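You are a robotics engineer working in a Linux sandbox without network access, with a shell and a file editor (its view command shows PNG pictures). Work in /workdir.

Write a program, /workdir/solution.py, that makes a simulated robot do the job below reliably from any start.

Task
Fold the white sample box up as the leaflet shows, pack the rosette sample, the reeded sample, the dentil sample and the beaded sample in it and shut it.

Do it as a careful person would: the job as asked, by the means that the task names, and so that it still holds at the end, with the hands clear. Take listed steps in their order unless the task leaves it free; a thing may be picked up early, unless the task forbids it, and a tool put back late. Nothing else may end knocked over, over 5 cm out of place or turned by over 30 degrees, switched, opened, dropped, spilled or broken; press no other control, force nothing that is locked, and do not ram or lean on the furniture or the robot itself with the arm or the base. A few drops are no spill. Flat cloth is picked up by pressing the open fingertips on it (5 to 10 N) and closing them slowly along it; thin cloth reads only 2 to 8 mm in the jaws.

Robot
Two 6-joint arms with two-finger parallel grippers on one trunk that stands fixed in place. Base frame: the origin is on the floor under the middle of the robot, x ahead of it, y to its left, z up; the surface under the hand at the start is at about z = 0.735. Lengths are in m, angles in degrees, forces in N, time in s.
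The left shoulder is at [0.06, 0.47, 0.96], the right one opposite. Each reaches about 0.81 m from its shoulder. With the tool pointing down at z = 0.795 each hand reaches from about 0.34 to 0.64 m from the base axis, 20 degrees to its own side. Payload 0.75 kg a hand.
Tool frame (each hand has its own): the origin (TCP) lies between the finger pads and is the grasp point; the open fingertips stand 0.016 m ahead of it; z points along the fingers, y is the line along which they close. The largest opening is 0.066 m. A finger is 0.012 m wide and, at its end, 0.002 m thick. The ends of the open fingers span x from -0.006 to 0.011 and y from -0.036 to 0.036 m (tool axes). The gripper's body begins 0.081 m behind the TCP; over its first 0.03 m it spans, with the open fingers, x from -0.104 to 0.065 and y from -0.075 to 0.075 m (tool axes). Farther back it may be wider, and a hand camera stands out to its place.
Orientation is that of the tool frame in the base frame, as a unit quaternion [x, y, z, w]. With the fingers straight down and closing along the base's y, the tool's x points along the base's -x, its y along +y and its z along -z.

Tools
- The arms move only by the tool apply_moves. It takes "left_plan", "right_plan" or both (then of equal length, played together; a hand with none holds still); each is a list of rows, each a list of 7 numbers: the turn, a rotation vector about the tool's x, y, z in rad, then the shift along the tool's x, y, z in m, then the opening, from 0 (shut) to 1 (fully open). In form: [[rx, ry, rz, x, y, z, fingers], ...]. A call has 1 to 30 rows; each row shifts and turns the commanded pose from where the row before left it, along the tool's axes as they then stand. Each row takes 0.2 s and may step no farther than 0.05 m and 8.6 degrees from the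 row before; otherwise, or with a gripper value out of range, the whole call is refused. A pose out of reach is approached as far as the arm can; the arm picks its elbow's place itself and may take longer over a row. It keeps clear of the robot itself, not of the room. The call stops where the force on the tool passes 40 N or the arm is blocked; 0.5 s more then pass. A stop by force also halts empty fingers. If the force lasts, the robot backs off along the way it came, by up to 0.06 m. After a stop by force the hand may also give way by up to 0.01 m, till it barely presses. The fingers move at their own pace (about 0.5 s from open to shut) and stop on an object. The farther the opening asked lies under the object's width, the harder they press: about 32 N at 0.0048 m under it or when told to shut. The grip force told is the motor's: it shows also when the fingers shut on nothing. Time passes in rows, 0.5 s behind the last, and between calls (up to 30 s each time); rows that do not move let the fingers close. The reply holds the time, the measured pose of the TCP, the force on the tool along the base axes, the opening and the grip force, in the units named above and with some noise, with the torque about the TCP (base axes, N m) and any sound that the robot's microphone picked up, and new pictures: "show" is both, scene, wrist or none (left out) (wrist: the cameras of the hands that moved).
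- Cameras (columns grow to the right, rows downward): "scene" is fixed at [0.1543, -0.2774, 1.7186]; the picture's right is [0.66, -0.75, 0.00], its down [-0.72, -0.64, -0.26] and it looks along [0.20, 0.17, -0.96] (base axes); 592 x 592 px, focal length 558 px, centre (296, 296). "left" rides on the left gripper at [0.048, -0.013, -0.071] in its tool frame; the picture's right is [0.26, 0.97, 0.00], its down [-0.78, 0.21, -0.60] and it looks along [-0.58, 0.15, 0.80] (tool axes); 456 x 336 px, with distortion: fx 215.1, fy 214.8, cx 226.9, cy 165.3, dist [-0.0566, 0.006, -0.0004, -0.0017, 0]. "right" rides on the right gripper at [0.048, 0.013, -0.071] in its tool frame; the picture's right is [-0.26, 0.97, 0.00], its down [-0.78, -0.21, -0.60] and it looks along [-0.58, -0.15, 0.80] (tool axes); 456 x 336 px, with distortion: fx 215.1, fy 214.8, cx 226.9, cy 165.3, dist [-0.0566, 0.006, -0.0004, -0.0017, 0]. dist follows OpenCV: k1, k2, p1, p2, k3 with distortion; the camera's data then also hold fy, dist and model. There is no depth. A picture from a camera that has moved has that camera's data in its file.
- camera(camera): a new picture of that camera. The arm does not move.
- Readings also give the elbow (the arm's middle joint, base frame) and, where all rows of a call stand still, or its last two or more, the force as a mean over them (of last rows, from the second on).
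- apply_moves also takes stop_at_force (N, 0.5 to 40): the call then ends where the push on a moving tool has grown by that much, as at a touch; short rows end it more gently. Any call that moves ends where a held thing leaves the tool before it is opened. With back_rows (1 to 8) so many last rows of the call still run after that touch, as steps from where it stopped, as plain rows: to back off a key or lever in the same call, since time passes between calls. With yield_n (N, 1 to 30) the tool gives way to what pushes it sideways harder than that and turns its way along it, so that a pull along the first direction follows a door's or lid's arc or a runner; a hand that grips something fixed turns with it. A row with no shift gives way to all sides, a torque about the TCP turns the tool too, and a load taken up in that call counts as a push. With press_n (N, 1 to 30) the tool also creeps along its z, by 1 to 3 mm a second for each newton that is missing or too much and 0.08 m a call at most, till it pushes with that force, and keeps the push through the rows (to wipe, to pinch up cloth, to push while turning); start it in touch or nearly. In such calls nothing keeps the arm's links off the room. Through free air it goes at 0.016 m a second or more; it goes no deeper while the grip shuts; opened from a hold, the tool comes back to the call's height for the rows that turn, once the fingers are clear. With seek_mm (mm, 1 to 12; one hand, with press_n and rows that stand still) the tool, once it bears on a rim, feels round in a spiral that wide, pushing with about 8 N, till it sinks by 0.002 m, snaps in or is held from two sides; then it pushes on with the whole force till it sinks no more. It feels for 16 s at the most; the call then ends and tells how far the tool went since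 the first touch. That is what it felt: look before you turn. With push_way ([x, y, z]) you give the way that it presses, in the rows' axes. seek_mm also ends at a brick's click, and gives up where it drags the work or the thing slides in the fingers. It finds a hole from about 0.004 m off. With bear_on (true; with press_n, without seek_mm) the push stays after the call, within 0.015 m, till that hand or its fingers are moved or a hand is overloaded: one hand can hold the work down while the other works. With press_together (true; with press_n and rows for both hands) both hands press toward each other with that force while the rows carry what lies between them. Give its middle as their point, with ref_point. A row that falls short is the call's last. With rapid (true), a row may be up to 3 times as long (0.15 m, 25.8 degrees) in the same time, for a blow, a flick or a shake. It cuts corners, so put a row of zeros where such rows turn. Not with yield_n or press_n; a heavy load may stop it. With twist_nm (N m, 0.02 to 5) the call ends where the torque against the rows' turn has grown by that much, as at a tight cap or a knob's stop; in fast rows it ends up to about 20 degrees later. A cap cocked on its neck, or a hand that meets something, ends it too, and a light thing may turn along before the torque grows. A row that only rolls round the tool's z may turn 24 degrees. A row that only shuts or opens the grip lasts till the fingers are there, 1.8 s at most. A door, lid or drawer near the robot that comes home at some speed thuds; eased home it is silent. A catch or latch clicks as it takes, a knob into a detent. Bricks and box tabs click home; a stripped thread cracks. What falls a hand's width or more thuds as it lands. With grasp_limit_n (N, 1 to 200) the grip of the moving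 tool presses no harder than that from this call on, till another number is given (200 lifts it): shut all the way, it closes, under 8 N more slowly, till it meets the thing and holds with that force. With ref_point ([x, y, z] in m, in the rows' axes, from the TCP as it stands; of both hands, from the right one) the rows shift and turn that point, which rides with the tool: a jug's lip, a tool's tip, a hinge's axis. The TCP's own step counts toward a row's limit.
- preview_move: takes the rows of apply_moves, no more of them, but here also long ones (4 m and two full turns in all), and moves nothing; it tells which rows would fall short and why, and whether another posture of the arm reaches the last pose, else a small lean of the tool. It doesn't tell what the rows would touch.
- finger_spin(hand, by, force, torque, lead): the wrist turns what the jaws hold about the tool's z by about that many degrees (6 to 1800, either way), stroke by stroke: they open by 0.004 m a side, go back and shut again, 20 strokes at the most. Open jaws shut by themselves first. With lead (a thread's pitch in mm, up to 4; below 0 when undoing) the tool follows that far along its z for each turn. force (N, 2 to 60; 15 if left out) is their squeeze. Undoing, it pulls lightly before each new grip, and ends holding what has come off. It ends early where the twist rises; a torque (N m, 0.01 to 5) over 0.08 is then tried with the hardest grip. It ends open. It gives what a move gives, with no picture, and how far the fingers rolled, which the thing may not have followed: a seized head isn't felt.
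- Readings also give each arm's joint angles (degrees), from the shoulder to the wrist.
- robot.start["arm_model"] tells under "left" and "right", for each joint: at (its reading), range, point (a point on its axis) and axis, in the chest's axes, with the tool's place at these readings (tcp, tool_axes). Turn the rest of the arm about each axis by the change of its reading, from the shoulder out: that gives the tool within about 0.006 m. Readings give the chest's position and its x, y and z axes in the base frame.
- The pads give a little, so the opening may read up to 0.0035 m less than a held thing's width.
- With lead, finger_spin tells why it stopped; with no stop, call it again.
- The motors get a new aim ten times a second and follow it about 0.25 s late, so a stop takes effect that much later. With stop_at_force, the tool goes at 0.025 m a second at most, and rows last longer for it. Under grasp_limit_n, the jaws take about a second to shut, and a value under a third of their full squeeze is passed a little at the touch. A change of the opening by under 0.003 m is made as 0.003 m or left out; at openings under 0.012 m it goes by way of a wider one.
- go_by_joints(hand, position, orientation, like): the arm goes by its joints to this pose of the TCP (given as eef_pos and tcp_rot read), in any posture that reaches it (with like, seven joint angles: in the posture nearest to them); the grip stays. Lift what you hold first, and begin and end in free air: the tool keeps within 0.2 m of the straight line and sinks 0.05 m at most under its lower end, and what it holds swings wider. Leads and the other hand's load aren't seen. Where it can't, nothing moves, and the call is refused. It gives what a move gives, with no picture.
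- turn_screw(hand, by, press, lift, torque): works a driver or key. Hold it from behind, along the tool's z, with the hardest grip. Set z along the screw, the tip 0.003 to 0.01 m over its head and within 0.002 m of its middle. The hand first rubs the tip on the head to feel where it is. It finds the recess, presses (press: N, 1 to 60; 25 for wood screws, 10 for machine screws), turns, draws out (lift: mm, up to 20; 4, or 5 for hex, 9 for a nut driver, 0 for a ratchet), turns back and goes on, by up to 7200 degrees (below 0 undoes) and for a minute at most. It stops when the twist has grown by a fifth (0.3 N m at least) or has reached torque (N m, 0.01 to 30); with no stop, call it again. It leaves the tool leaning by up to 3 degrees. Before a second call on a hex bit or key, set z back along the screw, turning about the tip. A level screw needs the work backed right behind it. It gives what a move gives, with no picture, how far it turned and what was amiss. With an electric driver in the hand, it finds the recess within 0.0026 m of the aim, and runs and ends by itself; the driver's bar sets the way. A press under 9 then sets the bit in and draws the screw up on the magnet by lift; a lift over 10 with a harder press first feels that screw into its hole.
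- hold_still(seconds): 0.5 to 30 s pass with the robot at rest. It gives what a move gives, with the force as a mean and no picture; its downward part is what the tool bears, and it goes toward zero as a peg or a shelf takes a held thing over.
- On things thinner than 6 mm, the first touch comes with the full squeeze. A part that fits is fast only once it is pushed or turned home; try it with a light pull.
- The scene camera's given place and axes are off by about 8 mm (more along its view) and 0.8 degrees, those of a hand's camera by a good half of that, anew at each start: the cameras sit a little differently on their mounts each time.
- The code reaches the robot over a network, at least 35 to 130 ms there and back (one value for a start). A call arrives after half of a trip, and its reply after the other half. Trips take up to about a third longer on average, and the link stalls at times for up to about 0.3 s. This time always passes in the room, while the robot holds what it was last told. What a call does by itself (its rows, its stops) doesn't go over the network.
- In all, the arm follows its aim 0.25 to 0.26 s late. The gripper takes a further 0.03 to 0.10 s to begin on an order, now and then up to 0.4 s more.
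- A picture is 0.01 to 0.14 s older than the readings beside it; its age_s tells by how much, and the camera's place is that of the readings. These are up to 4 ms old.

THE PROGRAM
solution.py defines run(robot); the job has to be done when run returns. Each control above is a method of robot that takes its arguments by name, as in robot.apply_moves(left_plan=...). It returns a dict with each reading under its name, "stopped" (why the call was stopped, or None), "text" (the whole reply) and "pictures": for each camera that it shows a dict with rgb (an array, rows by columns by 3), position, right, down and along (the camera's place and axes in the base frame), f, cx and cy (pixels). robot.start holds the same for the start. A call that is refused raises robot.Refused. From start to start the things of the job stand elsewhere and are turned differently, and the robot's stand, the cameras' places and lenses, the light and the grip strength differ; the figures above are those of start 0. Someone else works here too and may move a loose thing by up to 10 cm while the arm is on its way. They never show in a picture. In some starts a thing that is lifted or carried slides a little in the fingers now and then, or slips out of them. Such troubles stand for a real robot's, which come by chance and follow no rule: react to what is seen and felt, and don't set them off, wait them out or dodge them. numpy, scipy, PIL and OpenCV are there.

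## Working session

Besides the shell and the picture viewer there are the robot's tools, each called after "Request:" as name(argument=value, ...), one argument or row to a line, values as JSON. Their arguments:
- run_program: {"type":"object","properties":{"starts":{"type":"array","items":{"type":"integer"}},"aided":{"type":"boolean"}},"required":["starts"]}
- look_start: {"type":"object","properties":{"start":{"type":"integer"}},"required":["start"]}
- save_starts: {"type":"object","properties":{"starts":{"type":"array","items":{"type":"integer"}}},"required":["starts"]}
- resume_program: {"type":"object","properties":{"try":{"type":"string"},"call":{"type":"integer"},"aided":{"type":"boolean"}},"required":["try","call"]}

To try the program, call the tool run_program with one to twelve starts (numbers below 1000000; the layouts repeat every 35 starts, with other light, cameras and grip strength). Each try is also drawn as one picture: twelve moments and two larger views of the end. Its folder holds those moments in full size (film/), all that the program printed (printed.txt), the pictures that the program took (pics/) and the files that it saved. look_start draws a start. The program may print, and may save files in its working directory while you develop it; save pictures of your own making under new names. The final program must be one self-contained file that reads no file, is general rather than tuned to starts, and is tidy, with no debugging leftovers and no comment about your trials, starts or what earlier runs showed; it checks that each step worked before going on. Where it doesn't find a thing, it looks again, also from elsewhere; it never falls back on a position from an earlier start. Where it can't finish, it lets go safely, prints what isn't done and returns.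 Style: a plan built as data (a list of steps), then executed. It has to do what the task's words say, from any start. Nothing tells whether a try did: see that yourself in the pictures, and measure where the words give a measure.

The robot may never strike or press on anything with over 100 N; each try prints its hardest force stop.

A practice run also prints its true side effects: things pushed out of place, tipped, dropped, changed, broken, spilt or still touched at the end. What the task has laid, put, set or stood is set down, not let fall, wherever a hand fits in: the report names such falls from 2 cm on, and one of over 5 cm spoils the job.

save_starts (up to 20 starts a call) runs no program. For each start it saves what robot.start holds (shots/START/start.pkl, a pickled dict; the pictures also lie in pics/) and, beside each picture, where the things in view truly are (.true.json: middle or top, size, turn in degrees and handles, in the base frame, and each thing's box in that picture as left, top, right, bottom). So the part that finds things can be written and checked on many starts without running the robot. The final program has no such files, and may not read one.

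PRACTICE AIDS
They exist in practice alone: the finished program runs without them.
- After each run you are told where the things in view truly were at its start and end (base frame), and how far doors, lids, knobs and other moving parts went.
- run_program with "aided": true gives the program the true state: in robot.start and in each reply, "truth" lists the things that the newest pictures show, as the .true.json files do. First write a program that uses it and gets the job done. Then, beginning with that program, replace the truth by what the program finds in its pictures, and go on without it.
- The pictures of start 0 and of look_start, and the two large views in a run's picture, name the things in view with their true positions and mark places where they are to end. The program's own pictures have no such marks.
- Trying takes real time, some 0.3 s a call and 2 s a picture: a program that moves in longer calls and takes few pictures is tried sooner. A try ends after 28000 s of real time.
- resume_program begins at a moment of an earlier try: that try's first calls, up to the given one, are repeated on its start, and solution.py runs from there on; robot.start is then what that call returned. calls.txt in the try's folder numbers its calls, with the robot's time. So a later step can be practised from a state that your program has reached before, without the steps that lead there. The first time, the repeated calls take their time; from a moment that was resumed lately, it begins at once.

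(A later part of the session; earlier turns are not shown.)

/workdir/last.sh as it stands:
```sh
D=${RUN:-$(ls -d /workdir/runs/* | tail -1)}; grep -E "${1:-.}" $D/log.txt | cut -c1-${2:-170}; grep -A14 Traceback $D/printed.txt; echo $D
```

```bash
cd /workdir && cat src/f_fold.py | head -290
```

```text
# -------------------------------------------------------------------------------------- the job

BEHIND_FRONT = Hold(-0.008, 0.028, 14, lean=42, bracket=180)
LOCKED = {**{hinge: 90 for hinge in PANELS if hinge.endswith(("side", "ear", "front wall"))}, "inner wall": 180}
OVER_LID = (0.07, 0.06)             # the point (v, z) to look at while the lid stands open


def on_lid(wall, lid, along, off=0.0):
    """Point (v, z) so far along the lid from its hinge and so far off its middle plane, inward."""
    return (np.array([BACK, CARD / 2]) + (LID - BACK) * arrow(wall)
            + along * arrow(wall + lid) + off * arrow(wall + lid + 90))


def on_flap(wall, lid, flap, along, off=0.0):
    total = wall + lid + flap
    return on_lid(wall, lid, FLAP - LID) + along * arrow(total) + off * arrow(total + 90)


def on_inner_wall(wall, curl, along, off=0.0):
    """Point (v, z) so far along the inner wall and so far off its middle plane, outward."""
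    front = 180 - wall
    return (np.array([FRONT, CARD / 2]) + (FRONT - FOLD) * arrow(front)
            + (FOLD - INNER) * arrow(front - share_of_top(curl))
            + along * arrow(front - curl) + off * arrow(front - curl + 90))


def between(keys, count):
    """Even steps from each row of keys to the next; count tells how many for a pair."""
    keys = np.array(keys, float)
    return [[start + (end - start) * t for t in steps(0, 1, count(start, end))] for start, end in zip(keys, keys[1:])]


class Job(Bench):
    """The steps of the job. Each looks first, does what is left to do and checks it."""

    def survey(self):
        self.left.start()
        self.right.start()
        self.find_blank()
        self.calibrate(6)

    def clear_bench(self):
        self.left.park()
        if self.tray_home is None:
            self.tray_home = self.look_for_tray()
        self.move_tray(ASIDE)

    def lay_blank(self):
        self.stage(FOR_LEFT_SIDE, self.left)
        self.calibrate(6)

    def pinch_up(self, hand, hinge, edge, outward, width):
        """Start a flat panel's fold: one finger stands behind its crease, the other lifts its edge."""
        azimuth = self.box.yaw + outward
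        out, inner = heading(azimuth), -outer_finger(azimuth)
        wide = width + 0.014
        level = np.degrees(0.0021 / wide)
        way = Way(self.box.at(*edge, CARD) - out * (width + 0.008), leaning(azimuth, level), wide, inner)
        hand.travel(way.shifted(UP * 0.03), grasp_limit_n=14)
        hand.move(way.shifted(UP * 0.005), stride=0.008, free=True)
        hand.settle(0.001)
        hand.move(replace(way, rows=3), replace(way, force=-UP * 4, rows=2))
        way = way.shifted(out * 0.006, opening=width + 0.002, force=-UP * 4, rows=4)
        hand.move(way)
        way = replace(way, force=-UP * 10, rows=2)
        hand.move(way)
        way = replace(way, squeeze=True, rows=4)
        hand.move(way)
        with suppress(Trouble):
            hand.move(*(replace(way, axes=leaning(azimuth, lean), rows=1) for lean in steps(level, -42, 18)))
            hand.order = hand.opening / WIDEST
            hand.move(replace(way, axes=leaning(azimuth, -42), opening=hand.opening + 0.004,
                              force=np.zeros(3), squeeze=False, rows=2))
        hand.order = hand.opening / WIDEST
        free = hand.aimed()
        hand.move(free.shifted(UP * 0.004, rows=2), free.shifted(UP * 0.04 - out * 0.01, axes=leaning(azimuth, -28), rows=4))
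        self.box = self.box.folded({hinge: 18})

    def start_fold(self, station, hand, hinge, edge, outward, width):
        """Pinch a panel up till its edge stands high enough for a finger to get under it."""
        self.stage(station, hand)
        for _ in range(4):
            if self.look(hand, edge[1] * 0.6, twice=True)[hinge] > 9:
                return
            self.pinch_up(hand, hinge, edge, outward, width)
        raise Trouble(f"the {hinge} stays flat")

    def start_side(self, sign):
        station, hand = (FOR_SIDES, self.right) if sign > 0 else (FOR_LEFT_SIDE, self.left)
        self.start_fold(station, hand, f"{SIDES[sign]} side", (sign * 0.139, 0), 90 - 90 * sign, 0.048)

    @staticmethod
    def sweep(hand, crease, outward, top, seconds):
        """Get a finger under a started panel and sweep it well past its place, since card springs back."""
        out, toward = heading(outward), 90 * hand.sign

        def way(angle, radius=0.038, push=0.0):
            radial, normal = (arrow(a) @ [out, UP] for a in (angle, angle + 90))
            return Way(crease + radial * radius - normal * CARD / 2, leaning(toward, 44), 0.02, outer_finger(toward),
                       normal * push, 1)

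        hand.approach(way(0, 0.06).shifted(UP * 0.008, rows=0), 0.026)
        hand.move(way(0, 0.04).shifted(UP * 0.0055, rows=4))
        hand.move(*(way(angle, push=2.5) for angle in np.linspace(16, top, top // 6 + 1)))
        hand.settle(0.0015)
        hand.rig.wait(seconds)
        hand.extra = np.zeros(6)
        hand.move(*(way(angle) for angle in steps(top, top / 2, 7)), replace(way(top / 2, 0.068), rows=3))

    def fold_side(self, sign):
        hand, hinge = self.right if sign > 0 else self.left, f"{SIDES[sign]} side"
        self.stage(FOR_SIDES, hand, Hold(0, 0, 9))
        box = self.look(hand, 0)
        self.box = box.folded({hinge: 86, **{f"{SIDES[sign]} {end} ear": -10 for end in ("front", "back")}})
        self.sweep(hand, box.at(sign * SIDE, 0, CARD / 2), box.yaw + 90 - 90 * sign, 144, 12)
        self.expect(hinge, 78, hand, 0)

    def expect(self, hinge, least, *viewpoint):
        angle = self.look(*viewpoint, twice=True)[hinge]
        if angle < least:
            raise Trouble(f"the {hinge} stands at {angle:.0f} degrees")

    def roll_panel(self, hand, way, start, top, force, back=0.04, seconds=12):
        """Take a free panel by its faces, swing it round its crease, hold it there and ease it back."""
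        self.grip(hand, way(start), 0.04, back, force)
        hand.move(*(way(angle) for angle in steps(start, top, (top - start) / 6.3)))
        self.check_grip(hand)
        self.rig.wait(seconds)
        hand.move(*(way(angle) for angle in steps(top, 0.6 * top, 8)))
        self.check_grip(hand)
        self.let_go(hand, way(0.6 * top), 0.016, back + 0.005)

    def fold_ear(self, sign, end):
        hand, hinge = self.left if end > 0 else self.right, f"{SIDES[sign]} {'back' if end > 0 else 'front'} ear"
        self.stage(FOR_FRONT, hand, Hold(0, -0.145 if end > 0 else 0.15, 8))
        box = self.look(hand, 0.07 * end)
        self.box = box.folded({hinge: 45})

        def way(angle, jaw):
            azimuth = box.yaw + end * (90 + sign * angle)
            return Way(box.at(sign * SIDE, end * EAR, 0.031) + heading(azimuth) * 0.036, tool(azimuth + jaw), rows=1)

        jaw = max((90, -90), key=lambda jaw: min(20, hand.margin([way(a, jaw) for a in range(-10, 147, 12)])) - jaw / 90)
        self.roll_panel(hand, lambda angle: way(angle, jaw), box[hinge], 146, 8, 0.035)
        self.box = box.folded({hinge: 87})

    def start_front(self):
        self.start_fold(FOR_FRONT, self.right, "inner wall", (0, -0.170), -90, 0.045)

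    def break_front(self):
        """Loosen the creases along the front wall's top; stiff, they would push the ears in and not bend."""
        hand = self.right
        self.stage(FOR_FRONT, hand, Hold(0, -0.084, 12, lean=35))
        box = self.look(hand, -0.05)
        self.sweep(hand, box.at(0, FOLD - 0.005, 0.004), box.yaw - 90, 120, 8)
        self.box = box.folded({"inner wall": 68})
        self.expect("inner wall", 45, hand, -0.05)

    def lift_front(self):
        """Take the inner wall and stand the front wall up by it; that sinks half way back."""
        hand, top = self.right, 86
        self.stage(FOR_FRONT, hand, BEHIND_FRONT)
        box = self.look(hand, -0.05, twice=True)
        start = box["front wall"]
        if start > 38:
            return

        def way(wall):
            curl = min(box["inner wall"], 106 - wall)
            return Way(box.at(0.036, *on_inner_wall(wall, curl, 0.024)), leaning(box.yaw - 90, 90 - wall - curl), rows=1)

        self.roll_panel(hand, way, start, top, 12)
        self.box = box.folded({"front wall": 50, "inner wall": 48})
        self.expect("front wall", 38, hand, -0.05)

    def roll_front(self):
        """One finger rolls the inner wall over the ears while the other pushes the front wall upright."""
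        hand, u = self.right, 0.05
        self.stage(FOR_FRONT, hand, BEHIND_FRONT)
        box = self.box
        toward = box.yaw - 90
        outer = outer_finger(toward)

        def way(wall, curl, push=2):
            points = 180 - wall - curl
            tip = on_inner_wall(wall, curl, 0.03, CARD / 2) - 0.002 * arrow(60) * np.clip(points / 90, 0, 1)
            span = tip - [FRONT, CARD / 2] - 0.024 * arrow(180 - wall) - CARD / 2 * arrow(270 - wall)
            lean = np.clip(np.degrees(np.arctan2(span[1], span[0])), 0, 60)
            return Way(box.at(u, *tip), leaning(toward, lean), min(np.linalg.norm(span), 0.056), -outer,
                       box.way(0, *arrow(points - 90)) * push, 1)

        keys = [(45, 35), (60, 90), (88, 105), (90, 135), (90, 160)]
        hand.travel(way(*keys[0], 0), grasp_limit_n=30)
        hand.settle(0.002)
        for part in between(keys, lambda start, end: 12):
            hand.move(*(way(*key) for key in part), pardons=2)
        self.box = box.folded({"front wall": 90, "inner wall": 180, "left front ear": 90, "right front ear": 90})
        astride = Way(box.at(u, FRONT - CARD / 2, 0.022), leaning(toward, 0), 0.026, outer, rows=2)
        hand.move(astride, pardons=2, grasp_limit_n=200)
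        low = astride.shifted(-UP * 0.013, force=-UP * 3, rows=5)
        hand.move(low, pardons=2)
        hand.move(replace(low, opening=0.018, force=np.zeros(3), rows=2),
                  replace(low, opening=0.0095, force=np.zeros(3), squeeze=True, rows=4), pardons=2)
        self.rig.wait(3)
        self.check_grip(hand, 0.0095)

    def lock_front(self):
        """While the right hand keeps the double wall together, the left presses its tabs into the base."""
        left, right = self.left, self.right
        holding, clicks = right.aimed(), self.rig.clicks
        right.move(replace(holding, rows=2), grasp_limit_n=4)
        left.press(self.box.at(-0.06, -0.0675, 0.053), tool(130, 30), 12)
        self.rig.wait(4)
        self.let_go(right, holding, 0.03, 0.06)
        right.park()
        if self.rig.clicks < clicks + 2:
            left.move(replace(left.aimed(), force=-UP * 17, rows=4))
            self.rig.wait(4)
        left.park()
        self.expect("front wall", 80, right, -0.02)
        if self.rig.clicks < clicks + 2:
            raise Trouble("the tabs have not clicked home")
        self.box, self.locked = self.box.folded(LOCKED), set(LOCKED)

    def start_flap(self):
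        self.start_fold(FOR_LID, self.left, "lid flap", (0, 0.290), 90, 0.038)

    def under_lid(self, tip, lean, push, wall_and_lid):
        """Shut fingers that push the lid from behind, at a point (v, z)."""
        return Way(self.box.at(0, *tip), leaning(self.box.yaw + 90, lean), rows=1,
                   force=self.box.way(0, *arrow(wall_and_lid + 90)) * push)

    def raise_back(self):
        """Get under the flap and lift the lid till the back wall is upright; it sinks half way back."""
        hand = self.left
        self.stage(FOR_LID, hand, Hold(0, -0.01, 10))
        box = self.look(hand, 0.15)

        def way(wall, lid, flap, lean, depth, push=1.5):
            tip = on_flap(wall, lid, flap, 0.038, -0.0035) - depth * arrow(max(wall + lid + flap, 108 - lean))
            return self.under_lid(np.maximum(tip, [0, 0.004]), lean, push, wall + lid)

        hand.approach(replace(self.under_lid((0.302, 0.007), 45, 0, 0), rows=0), 0.027, grasp_limit_n=30)
        hand.move(replace(self.under_lid((0.285, 0.004), 45, 0, 0), rows=4))
        keys = [(0, 0, 18, 45, 0.006), (2, 2, 22, 45, 0.014), (8, 5, 24, 55, 0.024), (20, 7, 24, 62, 0.026),
                (50, 8, 22, 62, 0.024), (88, 9, 22, 55, 0.022)]
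        self.box = box.folded({"back wall": 43, "lid flap": 22})
        for part in between(keys, lambda start, end: max(5, (end - start)[:2].sum() / 2)):
            hand.move(*(way(*key) for key in part))
        self.rig.wait(10)
        hand.move(*(way(*key, push=0) for key in between([keys[-1], (35, 0, 18, 62, 0.02)], lambda *_: 16)[0]))
        hand.move(hand.aimed().backed(0.05))
        self.expect("back wall", 30, hand, *OVER_LID)

    def look_at_lid(self):
        return self.look(self.left, *OVER_LID, twice=True)

    def fold_wing(self, sign):
        hand, hinge = self.left, f"{SIDES[sign]} lid wing"
        self.stage(FOR_LID, hand, Hold(0, -0.01, 10))
        for top in (162, 166, None):
            box = self.look_at_lid()
            if box[hinge] > 85:
                return
            if not top:
                raise Trouble(f"the {hinge} stands at {box[hinge]:.0f} degrees")
            slope = box["back wall"] + box["lid"]
            along, inward, outward = box.way(0, *arrow(slope)), box.way(0, *arrow(slope + 90)), box.way(sign, 0)
            crease = box.at(sign * WING, *on_lid(box["back wall"], box["lid"], 0.221 - LID))

            def way(angle, jaw):
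                radial, normal = (arrow(a) @ [outward, inward] for a in (angle, angle + 90))
                fingers = -(arrow(8) @ [along, radial])
                return Way(crease + radial * 0.037, np.column_stack([np.cross(normal * jaw, fingers), normal * jaw, fingers]), rows=1)

            jaw = max((1, -1), key=lambda jaw: hand.margin([way(angle, jaw) for angle in range(0, top + 1, 11)]))
            self.roll_panel(hand, lambda angle: way(angle, jaw), box[hinge], top, 30)
            self.box = box.folded({hinge: 88})

    def fold_flap(self):
        """The flap is left short of square, so that it will press on the front wall and hold the lid."""
        hand = self.left
        self.stage(FOR_LID, hand, Hold(0, -0.01, 10))
        for top in (101, 104, None):
            box = self.look_at_lid()
            start = box["lid flap"]
            if start > 52:
                return
```

```bash
cd /workdir && cat src/f_fold.py | tail -n +291; cat devrun.py
```

```text
            if not top:
                raise Trouble(f"the lid flap stands at {start:.0f} degrees")

            def way(flap):
                wall = box["back wall"] - 10 * np.clip((flap - start) / (top - start), 0, 1)
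                return Way(box.at(0, *on_flap(wall, box["lid"], flap, 0.024)),
                           leaning(box.yaw + 90, 90 - wall - box["lid"] - flap), rows=1)

            self.roll_panel(hand, way, start, top, 10, seconds=8)
            self.box = box.folded({"lid flap": 59, "back wall": box["back wall"] - 7})

    def look_for_sample(self, name):
        """Find a sample on the tray or near it, then look at it from straight above."""
        tray, box = np.append(self.tray[:2], TABLE), self.box.at(0, 0)
        for point, distance in ((tray, 0.3), (tray, 0.42), ((tray + box) / 2, 0.4), (box - [0, 0.12, 0], 0.36)):
            view = self.view_of(self.right, point, distance, 22)
            pose, score = find_sample(view, name, point, 0.2)
            if score > 0.45:
                above = stance(np.append(pose[:2], TABLE), tool(90, 22, 0), 0.23)
                pose, score = find_sample(self.picture(self.right, above), name, pose, 0.03)
                if score > 0.55:
                    return pose
        raise Trouble(f"the {name} sample is not to be seen")

    def pack(self, name):
        hand, kind = self.right, SAMPLES[name]
        self.stage(FOR_LID, hand)
        width, height = kind.size[1], 0.004
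        slot = Way(self.box.at(*kind.slot, CARD + height), tool(self.box.yaw + 180))
        pose = self.look_for_sample(name)
        jaw = 150 if kind.rounded else 135 + wrap(2 * (pose[2] + 90 - 135)) / 2
        way = Way(np.append(pose[:2], TABLE + TRAY_FLOOR + height), tool(jaw))
        self.grip(hand, way, width + 0.02, 0.035, 20, width)
        low = way.shifted(UP * 0.026)
        near = slot.shifted(self.box.way(0, -0.14 - kind.slot[1], 0.027))
        hand.move(low, near, stride=0.03, free=True)
        self.check_grip(hand, width)
        hand.move(near.shifted(UP * 0.035), slot.shifted(UP * 0.062), free=True)
        hand.settle()
        self.check_grip(hand, width)
        hand.move(slot.shifted(UP * 0.006), stride=0.012, free=True)
        hand.settle()
        hand.move(replace(slot, rows=3), replace(slot, force=-UP * 2, rows=2))
        self.check_grip(hand, width)
        self.let_go(hand, slot, width + 0.008, 0.065)

    def behind_lid(self, wall, lid, off=0.0):
        """One finger on the lid; as that comes down, the other one opens out to stand behind the back wall."""
        total = wall + lid
        lean = np.interp(total, [25, 50, 100, 125, 150], [66, 62, 52, 39, 38])
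        tip = on_lid(wall, lid, 0.05, -CARD / 2 - off) + 0.002 * arrow(-lean) * np.clip((170 - total) / 80, 0, 1)
        behind = on_lid(wall, lid, 0)[0] + np.interp(total, [145, 151], [0.010, 0.002])
        opening = max(0, min((behind - tip[0]) / arrow(lean)[0], (total - 108) * 0.003))
        return replace(self.under_lid(tip, lean, 2, total), opening=opening, finger=-outer_finger(self.box.yaw + 90))

    def lower_lid(self):
        """Push the back wall upright by the lid, and the lid two thirds down."""
        hand, wall, lid = self.left, self.box["back wall"] - 3, self.box["lid"]

        def scoop(wall, lid, lean):
            tip = on_lid(wall, lid, 0.135, -0.0035) - 0.02 * arrow(max(wall + lid, 108 - lean))
            return self.under_lid(tip, lean, 1.5, wall + lid)

        low = wall + lid < 55
        first = replace(scoop(wall, lid, 60) if low else self.behind_lid(wall, lid, 0.006), force=np.zeros(3), rows=0)
        hand.travel(first.shifted(self.box.way(0, 0.06)), self.headroom, grasp_limit_n=200)
        hand.move(first, stride=0.012, free=True)
        hand.settle(0.002)
        if low:
            keys = between([(wall, lid, 60), (55, lid + 3, 62)], lambda start, end: (end - start)[0] / 2)[0]
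            hand.move(*(scoop(*key) for key in keys), replace(self.behind_lid(55, lid + 3), rows=6))
            wall, lid = 55, lid + 3
        upright = lid + (89 - wall) * 0.3
        keys = [(wall, lid), ((wall + 89) / 2, lid + 2), (89, upright), (89, max(62, upright + 2))]
        for part in between(keys, lambda start, end: (end - start).sum() / 2.5):
            hand.move(*(self.behind_lid(*key) for key in part), pardons=2)

    def tuck_flap(self):
        """One finger keeps the lid's edge down while the other one folds the flap and leads it into the box."""
        hand, box = self.right, self.box
        toward, span = box.yaw - 90, 0.036

        def astride(lid, flap):
            tip = on_flap(90, lid, flap, 0.024, -CARD / 2)
            depth = (tip - on_lid(90, lid, 0, -CARD / 2)) @ arrow(180 + lid)
            return Way(box.at(0, *tip), leaning(toward, np.degrees(np.arcsin(depth / span)) + lid - 90), span,
                       outer_finger(toward), box.way(0, *arrow(lid - 90)) * np.interp(flap, [55, 90], [0, 3]), 1)

        def on_edge(lid, push):
            return Way(box.at(0, *on_lid(90, lid, 0.105, -CARD / 2)), leaning(toward, 12), 0.056,
                       -outer_finger(toward), -UP * push, 1)

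        over = astride(67, 42).shifted(box.way(0, *arrow(67)) * 0.045, rows=0)
        hand.move(hand.aimed().backed(0.06), over.shifted(box.way(0, -0.08)), over, free=True)
        hand.settle(0.002)
        hand.move(replace(astride(67, 42), rows=10))
        hand.settle(0.0015)
        for part in between([(67, 42), (68, 103), (78, 100)], lambda start, end: 14):
            hand.move(*(astride(*key) for key in part), pardons=2)
        hand.move(replace(on_edge(79, 1), rows=6), pardons=2)
        hand.move(*(on_edge(lid, 1.5) for lid in steps(79, 89, 12)))
        hand.settle(0.002)
        self.rig.wait(12)
        hand.move(replace(on_edge(89, 0).backed(0.04), rows=4))

    def shut(self):
        """The right hand keeps the box from sliding while the left one lowers the lid; then they swap parts."""
        left, right = self.left, self.right
        right.park(self.headroom)
        if self.look_at_lid().is_shut:
            return
        self.stage(FOR_LID, left)
        box = self.box
        left.park(self.headroom)
        stop = Way(box.at(0, FRONT - 0.004, 0.035), leaning(box.yaw - 90, 45))
        right.travel(stop.backed(0.01))
        right.settle(0.002)
        right.move(replace(stop, rows=3))
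        self.lower_lid()
        self.tuck_flap()
        right.park()
        left.move(left.aimed().backed(0.04), pardons=2)
        self.park()
        self.box = box.folded({"back wall": 89, "lid": 92, "lid flap": 88})
        self.check_shut()

    def check_shut(self):
        self.rig.wait(5)
        box = self.look(self.right, 0.02, 0.05, twice=True)
        if not box.is_shut:
            self.box = box.folded({"lid flap": 52})
            raise Trouble("the lid has sprung open")

    def push_box_away(self):
        """Push the shut box along by its front till the tray's place is free."""
        hand = self.right
        self.left.park()
        for _ in range(3):
            box = self.look(hand, 0, 0.04)
            way = self.tray_home[1] + 0.16 - box.at(0, FRONT)[1]
            if way < 0.01:
                return self.check_shut()
            start = Way(box.at(0, FRONT - 0.014, 0.02), tool(box.yaw + 180, 35, box.yaw - 90), WIDEST)
            hand.approach(start)
            hand.move(start.shifted(box.way(0, way + 0.008)), stride=0.01)
            self.box = box.placed(box.pose + box.way(0, way))
        raise Trouble("the box is in the tray's way")

    def return_tray(self):
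        self.move_tray(self.tray_home)

    def recover(self):
        """Open on whatever is held, draw back along the fingers and park."""
        for hand in sorted((self.left, self.right), key=lambda hand: hand.pressing):
            with suppress(Trouble, self.rig.robot.Refused):
                if not hand.parked and not hand.pressing and 0.0008 < hand.opening < WIDEST - 0.002:
                    self.let_go(hand, hand.aimed(), min(WIDEST, hand.opening + 0.012), 0.02)
            with suppress(Trouble, self.rig.robot.Refused):
                hand.park(self.headroom)


# A step names the hinges that it leaves in doubt, and how many steps to go back if it fails.
Step = namedtuple("Step", "name action arguments loose back", defaults=((), {}, 0))
TRIES = 3
ROLL = {"front wall": (0, 96), "inner wall": (0, 180)}
COVER = {"back wall": (0, 90), "lid flap": (-24, 96)}
SHUT = {"back wall": (0, 96), "lid": (0, 96)}

PLAN = [
    Step("find the blank and calibrate the arms", Job.survey),
    Step("draw the tray aside", Job.clear_bench),
    Step("lay the blank between the arms", Job.lay_blank),
    *(Step(f"start the {SIDES[sign]} side", Job.start_side, (sign,), {f"{SIDES[sign]} side": (0, 96)})
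      for sign in (-1, 1)),
    *(Step(f"fold up the {SIDES[sign]} side", Job.fold_side, (sign,), {f"{SIDES[sign]} side": (0, 96)})
      for sign in (-1, 1)),
    *(Step(f"fold in the {SIDES[sign]} {name} ear", Job.fold_ear, (sign, end), {f"{SIDES[sign]} {name} ear": (-24, 24)})
      for name, end in (("front", -1), ("back", 1)) for sign in (1, -1)),
    Step("start the front wall", Job.start_front, loose={"inner wall": (0, 96)}),
    Step("loosen the front wall's creases", Job.break_front, loose={"inner wall": (0, 96)}, back=1),
    Step("stand the front wall up", Job.lift_front, loose=ROLL),
    Step("roll the front wall over", Job.roll_front, loose=ROLL, back=1),
    Step("lock the front wall's tabs", Job.lock_front, loose=ROLL, back=2),
    Step("get at the lid's edge", Job.start_flap, loose=COVER),
    Step("raise the back wall", Job.raise_back, loose=COVER, back=1),
    *(Step(f"fold the {SIDES[sign]} wing", Job.fold_wing, (sign,), {**COVER, f"{SIDES[sign]} lid wing": (0, 105)})
      for sign in (1, -1)),
    Step("fold the lid's flap", Job.fold_flap, loose=COVER),
    *(Step(f"pack the {name} sample", Job.pack, (name,)) for name in SAMPLES),
    Step("shut the box", Job.shut, loose=SHUT),
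    Step("make room for the tray", Job.push_box_away, loose=SHUT, back=1),
    Step("put the tray back", Job.return_tray),
]


def attempt(job, step):
    job.loose = step.loose
    try:
        step.action(job, *step.arguments)
        return True
    except (Trouble, job.rig.robot.Refused) as trouble:
        print(f"{step.name}: {trouble}")
        job.recover()
        return False


def run(robot):
    job, number, failures = Job(robot), 0, Counter()
    while number < len(PLAN) and failures[number] < TRIES:
        if attempt(job, PLAN[number]):
            number += 1
        else:
            failures[number] += 1
            number -= PLAN[number].back if failures[number] < TRIES else 0
    job.park()
    if number < len(PLAN):
        print("Not done:", "; ".join(step.name for step in PLAN[number:]))
    else:
        print("The box is folded, packed and shut.")
"dev wrapper: logs, saves views and state, resumes"
import sys,os,glob,pickle,traceback,time,importlib.util,shutil,numpy as np
np.set_printoptions(precision=1,suppress=True,linewidth=200)
def load():
    shutil.copy('/workdir/main.py','main_used.py')
    sp=importlib.util.spec_from_file_location('main','main_used.py'); M=importlib.util.module_from_spec(sp); sys.modules['main']=M; sp.loader.exec_module(M); return M
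class Proxy:
    def __init__(s,r): s._r=r; s.start=r.start; s.Refused=r.Refused; s.n=0; s.T={}; s.fresh=set(); s.job=None; s.f=open('log.txt','w'); s.jf=open('joints.pkl','wb'); s.upd(r.start); s.last=''; s.t=r.start.get('time_s',0)
    def upd(s,o):
        s.fresh=set()
        for t in o.get('truth',[]): n=t['name'].replace('white sample box','').strip() or 'box'; s.T[n]=t; s.fresh.add(n)
    def log(s,*a): print(*a,file=s.f,flush=True)
    def truth(s):
        ab=lambda n:''.join(w[0] for w in n.split()); b=s.T.get('box')
        if not b: return ''
        now={ab(n):round(t['now']) for n,t in s.T.items() if 'now' in t}; now['@']=f"{b['centre'][0]:.3f},{b['centre'][1]:.3f},{b['yaw']:.0f}"+(f",t{b['tilt']}" if b['tilt'] else '')
        for n,t in s.T.items():
            if 'sample' in n: now[n[:3] if n[0]!='s' else 'tray']=f"{t['centre'][0]:.3f},{t['centre'][1]:.3f},{t['centre'][2]:.3f},{t['yaw']:.0f}"+(f",t{t['tilt']}" if t['tilt'] else '')
        old=s.last or {}; s.last=now
        return ' '.join(f'{k}={v}' for k,v in now.items() if old.get(k,0)!=v)
    def __getattr__(s,name):
        def call(**kw):
            o=getattr(s._r,name)(**kw); s.n+=1; s.upd(o); s.t=o.get('time_s',s.t)
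            if name!='camera':
                fr=[f for f in traceback.extract_stack() if f.filename.endswith('main_used.py') and f.name not in('play','move','attempt','run','wait')]
                txt=f"{s.n} {'>'.join(f.name for f in fr[-3:])}:{fr[-1].lineno if fr else ''}"
                if s.job:
                    rig=s.job.rig; keep=rig.reply; rig.reply=o
                    for h in(rig.left,rig.right):
                        if h.side+'_plan' in kw: txt+=f" {h.side[0].upper()} e{(h.fingertip()-h.fingertip(h.aim))*1e3} F{np.round(h.reading('contact_force')).astype(int)} op{h.opening*1e3:.1f}/{h.reading('finger_force'):.0f}"
                    pickle.dump((s.n,[f.name for f in fr],[dict(side=h.side,moved=h.side+'_plan' in kw,aim=h.aim,drift=h.drift,sent=h.sent,q=h.joints(),force=h.force,F=h.reading('contact_force'),tip=h.tip) for h in(rig.left,rig.right)]),s.jf); s.jf.flush()
                    rig.reply=keep
                s.log(txt,'|',s.truth(),*(['STOP',o['stopped'][:110]] if o.get('stopped') else []),*[l[:260] for l in o['text'].split('\n') if 'heard' in l or 'short' in l])
            return o
        return call
def unpickle(M,f):
    class H(tuple):
        def __new__(c,*a): return M.Hold(*(a[:3]+a[4:] if len(a)==6 else a))
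    class U(pickle.Unpickler):
        def find_class(s,m,n): return H if n=='Hold' else super().find_class(m,n)
    return U(open(f,'rb')).load()
def go(robot,cheat=False,until=None,skip=0,tweak=None,tries=3):
    M=load(); P=Proxy(robot); os.makedirs('views',exist_ok=True); os.makedirs('state',exist_ok=True); first=0
    k=os.path.basename(os.getcwd()).split('start')[1].split('_')[0]
    if robot.start.get('time_s',0)>0:
        c=[f for f in sorted(glob.glob(f'/workdir/runs/*_start{k}/state/*.pkl')) if abs(float(f.split('_')[-1][:-4])-robot.start['time_s'])<2]; c.sort(key=lambda f:-round(abs(float(f.split('_')[-1][:-4])-robot.start['time_s']),1)); P.log(robot.start['time_s'],c)
        first,P.n,P.T,job=unpickle(M,c[-1]); job.rig.robot=P; P.log('restored',c[-1]); first+=skip
        for a,v in vars(M.Job(type('R',(),{'start':pickle.load(open(f'/workdir/shots/0/start.pkl','rb'))}))).items(): vars(job).setdefault(a,v)
    else: job=M.Job(P)
    P.job=job
    for h in(job.left,job.right): h.sent=M.Command(*h.sent[:2],h.order)
    if first>15 and not job.locked: job.locked=set(M.LOCKED); job.box=job.box.folded(M.LOCKED)
    a=job.box.angles
    if 'wall top' in a: a['inner wall']+=a.pop('wall top')
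    def truebox(b):
        t=P.T['box']; g=getattr(job,'gauge',np.zeros(3)); return M.Box(*(np.r_[t['centre'][:2],t['yaw']]+g),{**b.angles,**{n:x['now']+(P.T.get('wall top',{'now':0})['now'] if n=='inner wall' else 0) for n,x in P.T.items() if 'now' in x}})
    pic=M.Bench.picture; V=M.View.__init__
    def init(s,picture,hand=None): V(s,picture,hand); s.raw=picture
    M.View.__init__=init
    def dump(view,kind,*more):
        h=view.hand; pickle.dump((view.raw,h and (h.side,view.joints,h.true,h.mount),P.T,P.fresh,*more),open(f'views/{P.n:04d}_{kind}.pkl','wb'))
    rb=M.Bench.read_box
    def read_box(s,views):
        doubtful=s.loose if len(views)>1 else {}; dump(views[-1],'box',(s.box.pose,s.box.angles),doubtful,[(v.raw,(v.hand.side,v.joints,v.hand.true,v.hand.mount)) for v in views[:-1]]); fit=rb(s,views); b=fit.box
        txt=f"  SEE {P.n} n{fit.matched} a{fit.agreement:.2f} {b.x:.3f},{b.y:.3f},{b.yaw:.1f} "+' '.join(f'{n}={b[n]:.0f}' for n in doubtful)
        if 'box' in P.T:
            t=truebox(b); e=np.r_[(b.pose-t.pose)[:2]*1e3,M.wrap(b.yaw-t.yaw),[b[n]-t[n] for n in doubtful]]; txt+=f' err{e}'
            if np.abs(e).max()>5 or fit.matched<60 or fit.agreement<.65:
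                txt+=' BAD'
                if cheat: fit=fit._replace(box=M.Box(*t.pose,{**s.box.angles,**{n:t[n] for n in doubtful}}),matched=200,agreement=1)
        P.log(txt); return fit
    M.Bench.read_box=read_box
    ft,fs=M.find_tray,M.find_sample
    def find_tray(view,*a):
        dump(view,'tray',a); p,sc=ft(view,*a); t=P.T.get('sample tray'); P.log(f'  TRAY {P.n} {p*[1e3,1e3,1]} s{sc:.2f}',t and (p[:2]-t['centre'][:2])*1e3); return p,sc
    def find_sample(view,name,*a):
        dump(view,name,a); p,sc=fs(view,name,*a); t=P.T.get(name+' sample'); P.log(f'  {name} {P.n} {p*[1e3,1e3,1]} s{sc:.2f}',t and ((p[:2]-t['centre'][:2])*1e3,round(M.wrap(2*(p[2]-t['yaw']))/2))); return p,sc
    M.find_tray,M.find_sample=find_tray,find_sample
    ca=M.Bench.calibrate
    def calibrate(s,n):
        try: ca(s,n)
        finally:
            c=s.calibration
            if c.shots:
                if 'box' in P.T: s.gauge=s.box.pose-np.r_[P.T['box']['centre'][:2],P.T['box']['yaw']]; s.gauge[2]=M.wrap(s.gauge[2]); P.log('  gauge',s.gauge*[1e3,1e3,1])
                P.log('  CAL',c.solve()[1].round(),s.box.pose*[1e3,1e3,1])
                for h,e in zip(c.hands,c.errors.reshape(2,18)*c.SPREAD): P.log('  ',h.side,np.degrees(e[:6]),'foot',e[6:9]*1e3,np.degrees(e[9:11]),'cam',h.mount[:3]*1e3,np.degrees(h.mount[3:]),'sag',np.degrees(h.sag).round(2).tolist())
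    M.Bench.calibrate=calibrate
    if tweak: tweak(M,job,P)
    t0=time.time()
    i=first; fails=M.Counter()
    while i<(until or len(M.PLAN)):
        step=M.PLAN[i]
        rig=job.rig; keep=rig.reply; rig.robot=None; rig.reply={a:b for a,b in keep.items() if a not in('pictures','truth')}
        shots=job.calibration.shots
        if i>2: job.calibration.shots=[]
        for sh in job.calibration.shots:
            for a in('colour','card','wood','raw','edges','normals','trees'): vars(sh[0]).pop(a,None)
        pickle.dump((i,P.n,P.T,job),open(f'state/{i:02d}_{P.n}_{P.t:.1f}.pkl','wb')); rig.robot=P; rig.reply=keep
        P.log(f'== {i} {step.name} call {P.n} t{P.t:.0f} real{time.time()-t0:.0f}')
        if M.attempt(job,step): i+=1; continue
        fails[i]+=1; P.log('TROUBLE')
        if fails[i]>=tries: print('FAILED',i,step.name); P.log('FAILED'); return
        i-=step.back
    if until is None: job.park(); print('done')
    else:
        rig=job.rig; rig.robot=None; rig.reply={a:b for a,b in rig.reply.items() if a not in('pictures','truth')}; job.calibration.shots=[]
        pickle.dump((until,P.n,P.T,job),open(f'state/{until:02d}_{P.n}_{P.t:.1f}.pkl','wb'))
    P.log(f'== end call {P.n} t{P.t:.0f} real{time.time()-t0:.0f}')
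```

```bash
cd /workdir && for k in 1 5 9 14 20 27; do echo "#### $k"; RUN=runs/045_start$k sh last.sh '^==|TROUBLE|STOP|BAD|FAILED' 200 | sed -E 's/ (ros|ree|den|bea)=[^ ]*//g' | awk '/^==/{printf "%s:%s ", $2, $(NF-2); next}{print "\n"$0}' | grep -v '^$'; cat runs/045_start$k/printed.txt | head -20; done
```

```text
#### 1
0:0 1:43 2:58 3:132 4:179 5:233 6:262 7:295 8:330 9:342 10:363 11:375 12:405 13:435 14:466 15:476 
  SEE 494 n591 a0.97 0.353,-0.011,-1.0 front wall=91 inner wall=78 err[   0.1    0.6    0.1    1.2 -100.8] BAD
16:494 17:540 18:573 19:595 20:615 21:636 22:662 23:690 24:716 25:741 
775 shut>tuck_flap>settle:328 R e[ 1.1  1.9 11.5] F[-2 -1  0] op55.4/0 | fw=89 rfe=90 wt=85 iw=95 lfe=90 lf=91 @=0.346,-0.085,0
TROUBLE
25:781 
794 carry>grip>settle:328 R e[ 3.6  6.8 18.7] F[13 14  4] op30.4/0 | l=95 @=0.349,-0.083,0 S
TROUBLE
25:797 
  SEE 803 n496 a0.99 0.351,-0.079,0.9 back wall=88 lid=87 err[ 2.   0.3 -0.   0.4 -8.6] BAD
26:803 27:824 end:838 
runs/045_start1
shut the box: stopped in row 1 (right hand): the force on the tool passed its limit at 56 N (the readings are from after the stop); the commanded pose is now the measured one
shut the box: stopped in row 1 (right hand): the force on the tool passed its limit at 40 N (the readings are from after the stop); the commanded pose is now the measured one
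done
#### 5
0:0 1:46 2:61 3:134 4:196 5:249 6:287 7:316 8:352 9:363 10:385 11:397 12:423 13:452 
  SEE 487 n439 a0.83 0.355,-0.013,-0.4 front wall=47 inner wall=150 err[ 0.7  1.3 -0.3  0.  97.2] BAD
14:487 15:498 
  SEE 518 n549 a0.98 0.354,-0.012,0.8 front wall=90 inner wall=82 err[  1.6   1.2  -0.2   0.8 -97. ] BAD
16:518 17:561 18:591 
  SEE 613 n588 a0.99 0.353,-0.056,-0.7 back wall=39 lid flap=-2 right lid wing=94 err[ 2.6 -0.2  0.3 -0.9  1.5  5. ] BAD
19:613 20:634 21:655 22:684 23:713 24:743 25:766 26:809 27:828 end:840 
runs/045_start5
done
#### 9
0:0 1:45 2:61 3:133 4:160 5:197 6:224 7:250 8:283 9:294 10:316 11:327 12:357 13:383 
  SEE 415 n336 a0.73 0.354,-0.011,-0.5 front wall=41 inner wall=151 err[-0.5  0.1 -0.3 -2.6 91. ] BAD
14:415 
420 roll_front:1351 R e[ 0.6 -0.1  2.7] F[-1 -1  1] op21.5/1 | ls=89 fw=90 rs=89 wt=21 lfe=90 iw=132 rfe=90 STOP stopped in row 10 (right hand): the held thing left the tool; the commanded pose is now
15:425 
  SEE 449 n0 a0.00 0.354,-0.011,-0.5 front wall=96 inner wall=9 err[-100.5 -246.9   29.7   44.7  -94.8] BAD
  SEE 455 n23 a0.05 0.392,0.012,-4.7 front wall=96 inner wall=9 err[ -62.5 -223.8   25.5   44.7  -94.8] BAD
  SEE 461 n0 a0.00 0.354,-0.011,-0.5 front wall=96 inner wall=9 err[-100.5 -246.9   29.7   44.7  -94.8] BAD
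TROUBLE
13:463 
  SEE 466 n0 a0.00 0.354,-0.011,-0.5  err[-100.5 -246.9   29.7] BAD
  SEE 469 n0 a0.00 0.354,-0.011,-0.5 front wall=96 inner wall=159 err[-100.5 -246.9   29.7   44.7   55.2] BAD
  SEE 472 n0 a0.00 0.354,-0.011,-0.5  err[-100.5 -246.9   29.7] BAD
  SEE 475 n0 a0.00 0.354,-0.011,-0.5 front wall=96 inner wall=159 err[-100.5 -246.9   29.7   44.7   55.2] BAD
  SEE 478 n0 a0.00 0.354,-0.011,-0.5  err[-100.5 -246.9   29.7] BAD
  SEE 481 n0 a0.00 0.354,-0.011,-0.5 front wall=96 inner wall=159 err[-100.5 -246.9   29.7   44.7   55.2] BAD
TROUBLE
13:483 
  SEE 486 n0 a0.00 0.354,-0.011,-0.5  err[-100.5 -246.9   29.7] BAD
  SEE 489 n0 a0.00 0.354,-0.011,-0.5 front wall=96 inner wall=159 err[-100.5 -246.9   29.7   44.7   55.2] BAD
  SEE 492 n0 a0.00 0.354,-0.011,-0.5  err[-100.5 -246.9   29.7] BAD
  SEE 495 n0 a0.00 0.354,-0.011,-0.5 front wall=96 inner wall=159 err[-100.5 -246.9   29.7   44.7   55.2] BAD
  SEE 498 n0 a0.00 0.354,-0.011,-0.5  err[-100.5 -246.9   29.7] BAD
  SEE 501 n0 a0.00 0.354,-0.011,-0.5 front wall=96 inner wall=159 err[-100.5 -246.9   29.7   44.7   55.2] BAD
TROUBLE
13:503 
  SEE 506 n0 a0.00 0.354,-0.011,-0.5  err[-100.5 -246.9   29.7] BAD
  SEE 509 n0 a0.00 0.354,-0.011,-0.5 front wall=96 inner wall=159 err[-100.5 -246.9   29.7   44.7   55.2] BAD
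  SEE 512 n0 a0.00 0.354,-0.011,-0.5  err[-100.5 -246.9   29.7] BAD
  SEE 515 n0 a0.00 0.354,-0.011,-0.5 front wall=96 inner wall=159 err[-100.5 -246.9   29.7   44.7   55.2] BAD
  SEE 518 n0 a0.00 0.354,-0.011,-0.5  err[-100.5 -246.9   29.7] BAD
  SEE 521 n0 a0.00 0.354,-0.011,-0.5 front wall=96 inner wall=159 err[-100.5 -246.9   29.7   44.7   55.2] BAD
TROUBLE
FAILED
runs/045_start9
lock the front wall's tabs: the box is not where it was
stand the front wall up: the box is not where it was
stand the front wall up: the box is not where it was
stand the front wall up: the box is not where it was
FAILED 13 stand the front wall up
#### 14
0:0 1:43 2:61 3:205 4:232 5:272 6:302 7:328 8:364 9:375 10:401 11:414 12:444 
  SEE 468 n371 a0.96 0.356,-0.009,-0.1 inner wall=72 err[-0.4 -0.7  0.4  5.2] BAD
13:468 
  SEE 500 n479 a0.91 0.355,-0.009,-0.2 front wall=41 inner wall=137 err[-0.8 -1.   0.3 -4.8 81.2] BAD
14:500 15:509 
  SEE 529 n514 a0.98 0.356,-0.009,-0.5 front wall=91 inner wall=77 err[   0.    -1.3   -0.     1.3 -102.1] BAD
16:529 17:592 18:637 
  SEE 657 n376 a0.92 0.354,-0.057,0.7 back wall=42 lid flap=-2 right lid wing=95 err[ 1.  -0.5  0.2 -0.5  1.5  5.7] BAD
19:657 20:678 
  SEE 700 n373 a0.94 0.354,-0.057,0.1 back wall=35 lid flap=63 err[0.5 0.2 0.6 0.1 5.3] BAD
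21:700 22:722 23:746 24:768 25:791 26:833 27:853 end:865 
runs/045_start14
done
#### 20
0:0 1:43 2:58 3:176 4:203 5:242 6:268 7:297 8:333 9:346 10:366 11:377 12:403 13:434 
  SEE 450 n574 a0.94 0.353,-0.010,358.0 front wall=-3 inner wall=74 err[ 0.7 -0.4 -0.4 -3.2  5.3] BAD
  SEE 465 n486 a0.83 0.352,-0.010,357.9 front wall=43 inner wall=150 err[-0.4  0.6 -0.5 -2.1 94.7] BAD
14:465 15:475 
  SEE 495 n494 a0.99 0.352,-0.003,357.1 front wall=55 inner wall=129 err[ 0.  -0.5 -0.3  2.2 11.6] BAD
TROUBLE
13:496 
  SEE 509 n386 a0.93 0.353,-0.004,357.1 front wall=55 inner wall=129 err[-0.2 -0.7 -0.3  2.2 12.1] BAD
14:509 
516 roll_front:1351 R e[-0.3 -4.8 -5.3] F[4 2 2] op39.1/20 | fw=75 rs=92 rfe=100 wt=30 iw=93 STOP stopped in row 12 (right hand): the held thing left the tool; the commanded pose is now the measured o
518 roll_front:1351 R e[ 2.8 -1.   0.8] F[-6 -6 -1] op30.4/0 | fw=86 lfe=89 rs=87 rfe=89 wt=52 iw=86 @=0.352,-0.003,-2 STOP stopped in row 12 (right hand): the held thing left the tool; the commanded 
15:524 
  SEE 544 n627 a0.99 0.352,0.004,357.0 front wall=90 inner wall=87 err[ -0.1  -0.3  -0.4   0.5 -92.1] BAD
16:544 17:590 18:622 19:645 
  SEE 669 n553 a0.99 0.355,-0.058,359.6 back wall=40 lid flap=2 left lid wing=93 err[ 1.5 -1.1  0.2 -0.4  5.7  3.1] BAD
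20:669 21:691 22:723 23:750 24:778 25:805 26:851 27:869 end:885 
runs/045_start20
lock the front wall's tabs: the front wall stands at 55 degrees
done
#### 27
0:0 1:43 2:62 3:117 4:162 5:201 6:233 7:267 8:302 9:313 10:335 11:347 12:377 13:407 
  SEE 426 n488 a0.92 0.358,-0.013,-0.9 front wall=-3 inner wall=72 err[ 0.8  0.1  0.8 -2.9  5.8] BAD
  SEE 443 n493 a0.93 0.358,-0.014,-0.9 front wall=44 inner wall=63 err[ 0.2 -0.9 -0.2 -1.8  7.4] BAD
14:443 
450 roll_front:1356 R e[3.9 0.8 3.5] F[0 0 0] op25.8/4 | ls=88 wt=26 iw=128 STOP stopped in row 5 (right hand): the held thing left the tool; the commanded pose is now the measured one
15:453 
  SEE 473 n554 a0.98 0.362,-0.009,-1.9 front wall=90 inner wall=79 err[   0.7    0.6    0.9    1.  -100.3] BAD
16:473 17:517 18:548 19:568 
  SEE 592 n536 a0.99 0.353,-0.063,0.2 back wall=40 lid flap=2 left lid wing=93 err[ 2.  -0.8 -0.1 -0.3  5.8  2.9] BAD
20:592 21:614 22:643 23:669 24:698 
714 pack:1479 R e[  68.3 -244.5    1.2] F[-3  0  0] op0.0/12 | STOP stopped in row 5 (right hand): the held thing left the tool; the commanded pose is now the measured one
TROUBLE
24:715 25:743 
771 shut>tuck_flap>settle:328 R e[2.4 2.9 9.9] F[-1 -1  1] op55.5/0 | fw=89 rfe=90 lfe=90 @=0.354,-0.077,-3
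TROUBLE
25:777 26:783 27:802 
TROUBLE
27:813 
TROUBLE
27:824 
TROUBLE
FAILED
runs/045_start27
pack the beaded sample: stopped in row 5 (right hand): the held thing left the tool; the commanded pose is now the measured one
shut the box: stopped in row 1 (right hand): the force on the tool passed its limit at 40 N (the readings are from after the stop); the commanded pose is now the measured one
put the tray back: the tray is not to be seen
put the tray back: the tray is not to be seen
put the tray back: the tray is not to be seen
FAILED 27 put the tray back
```

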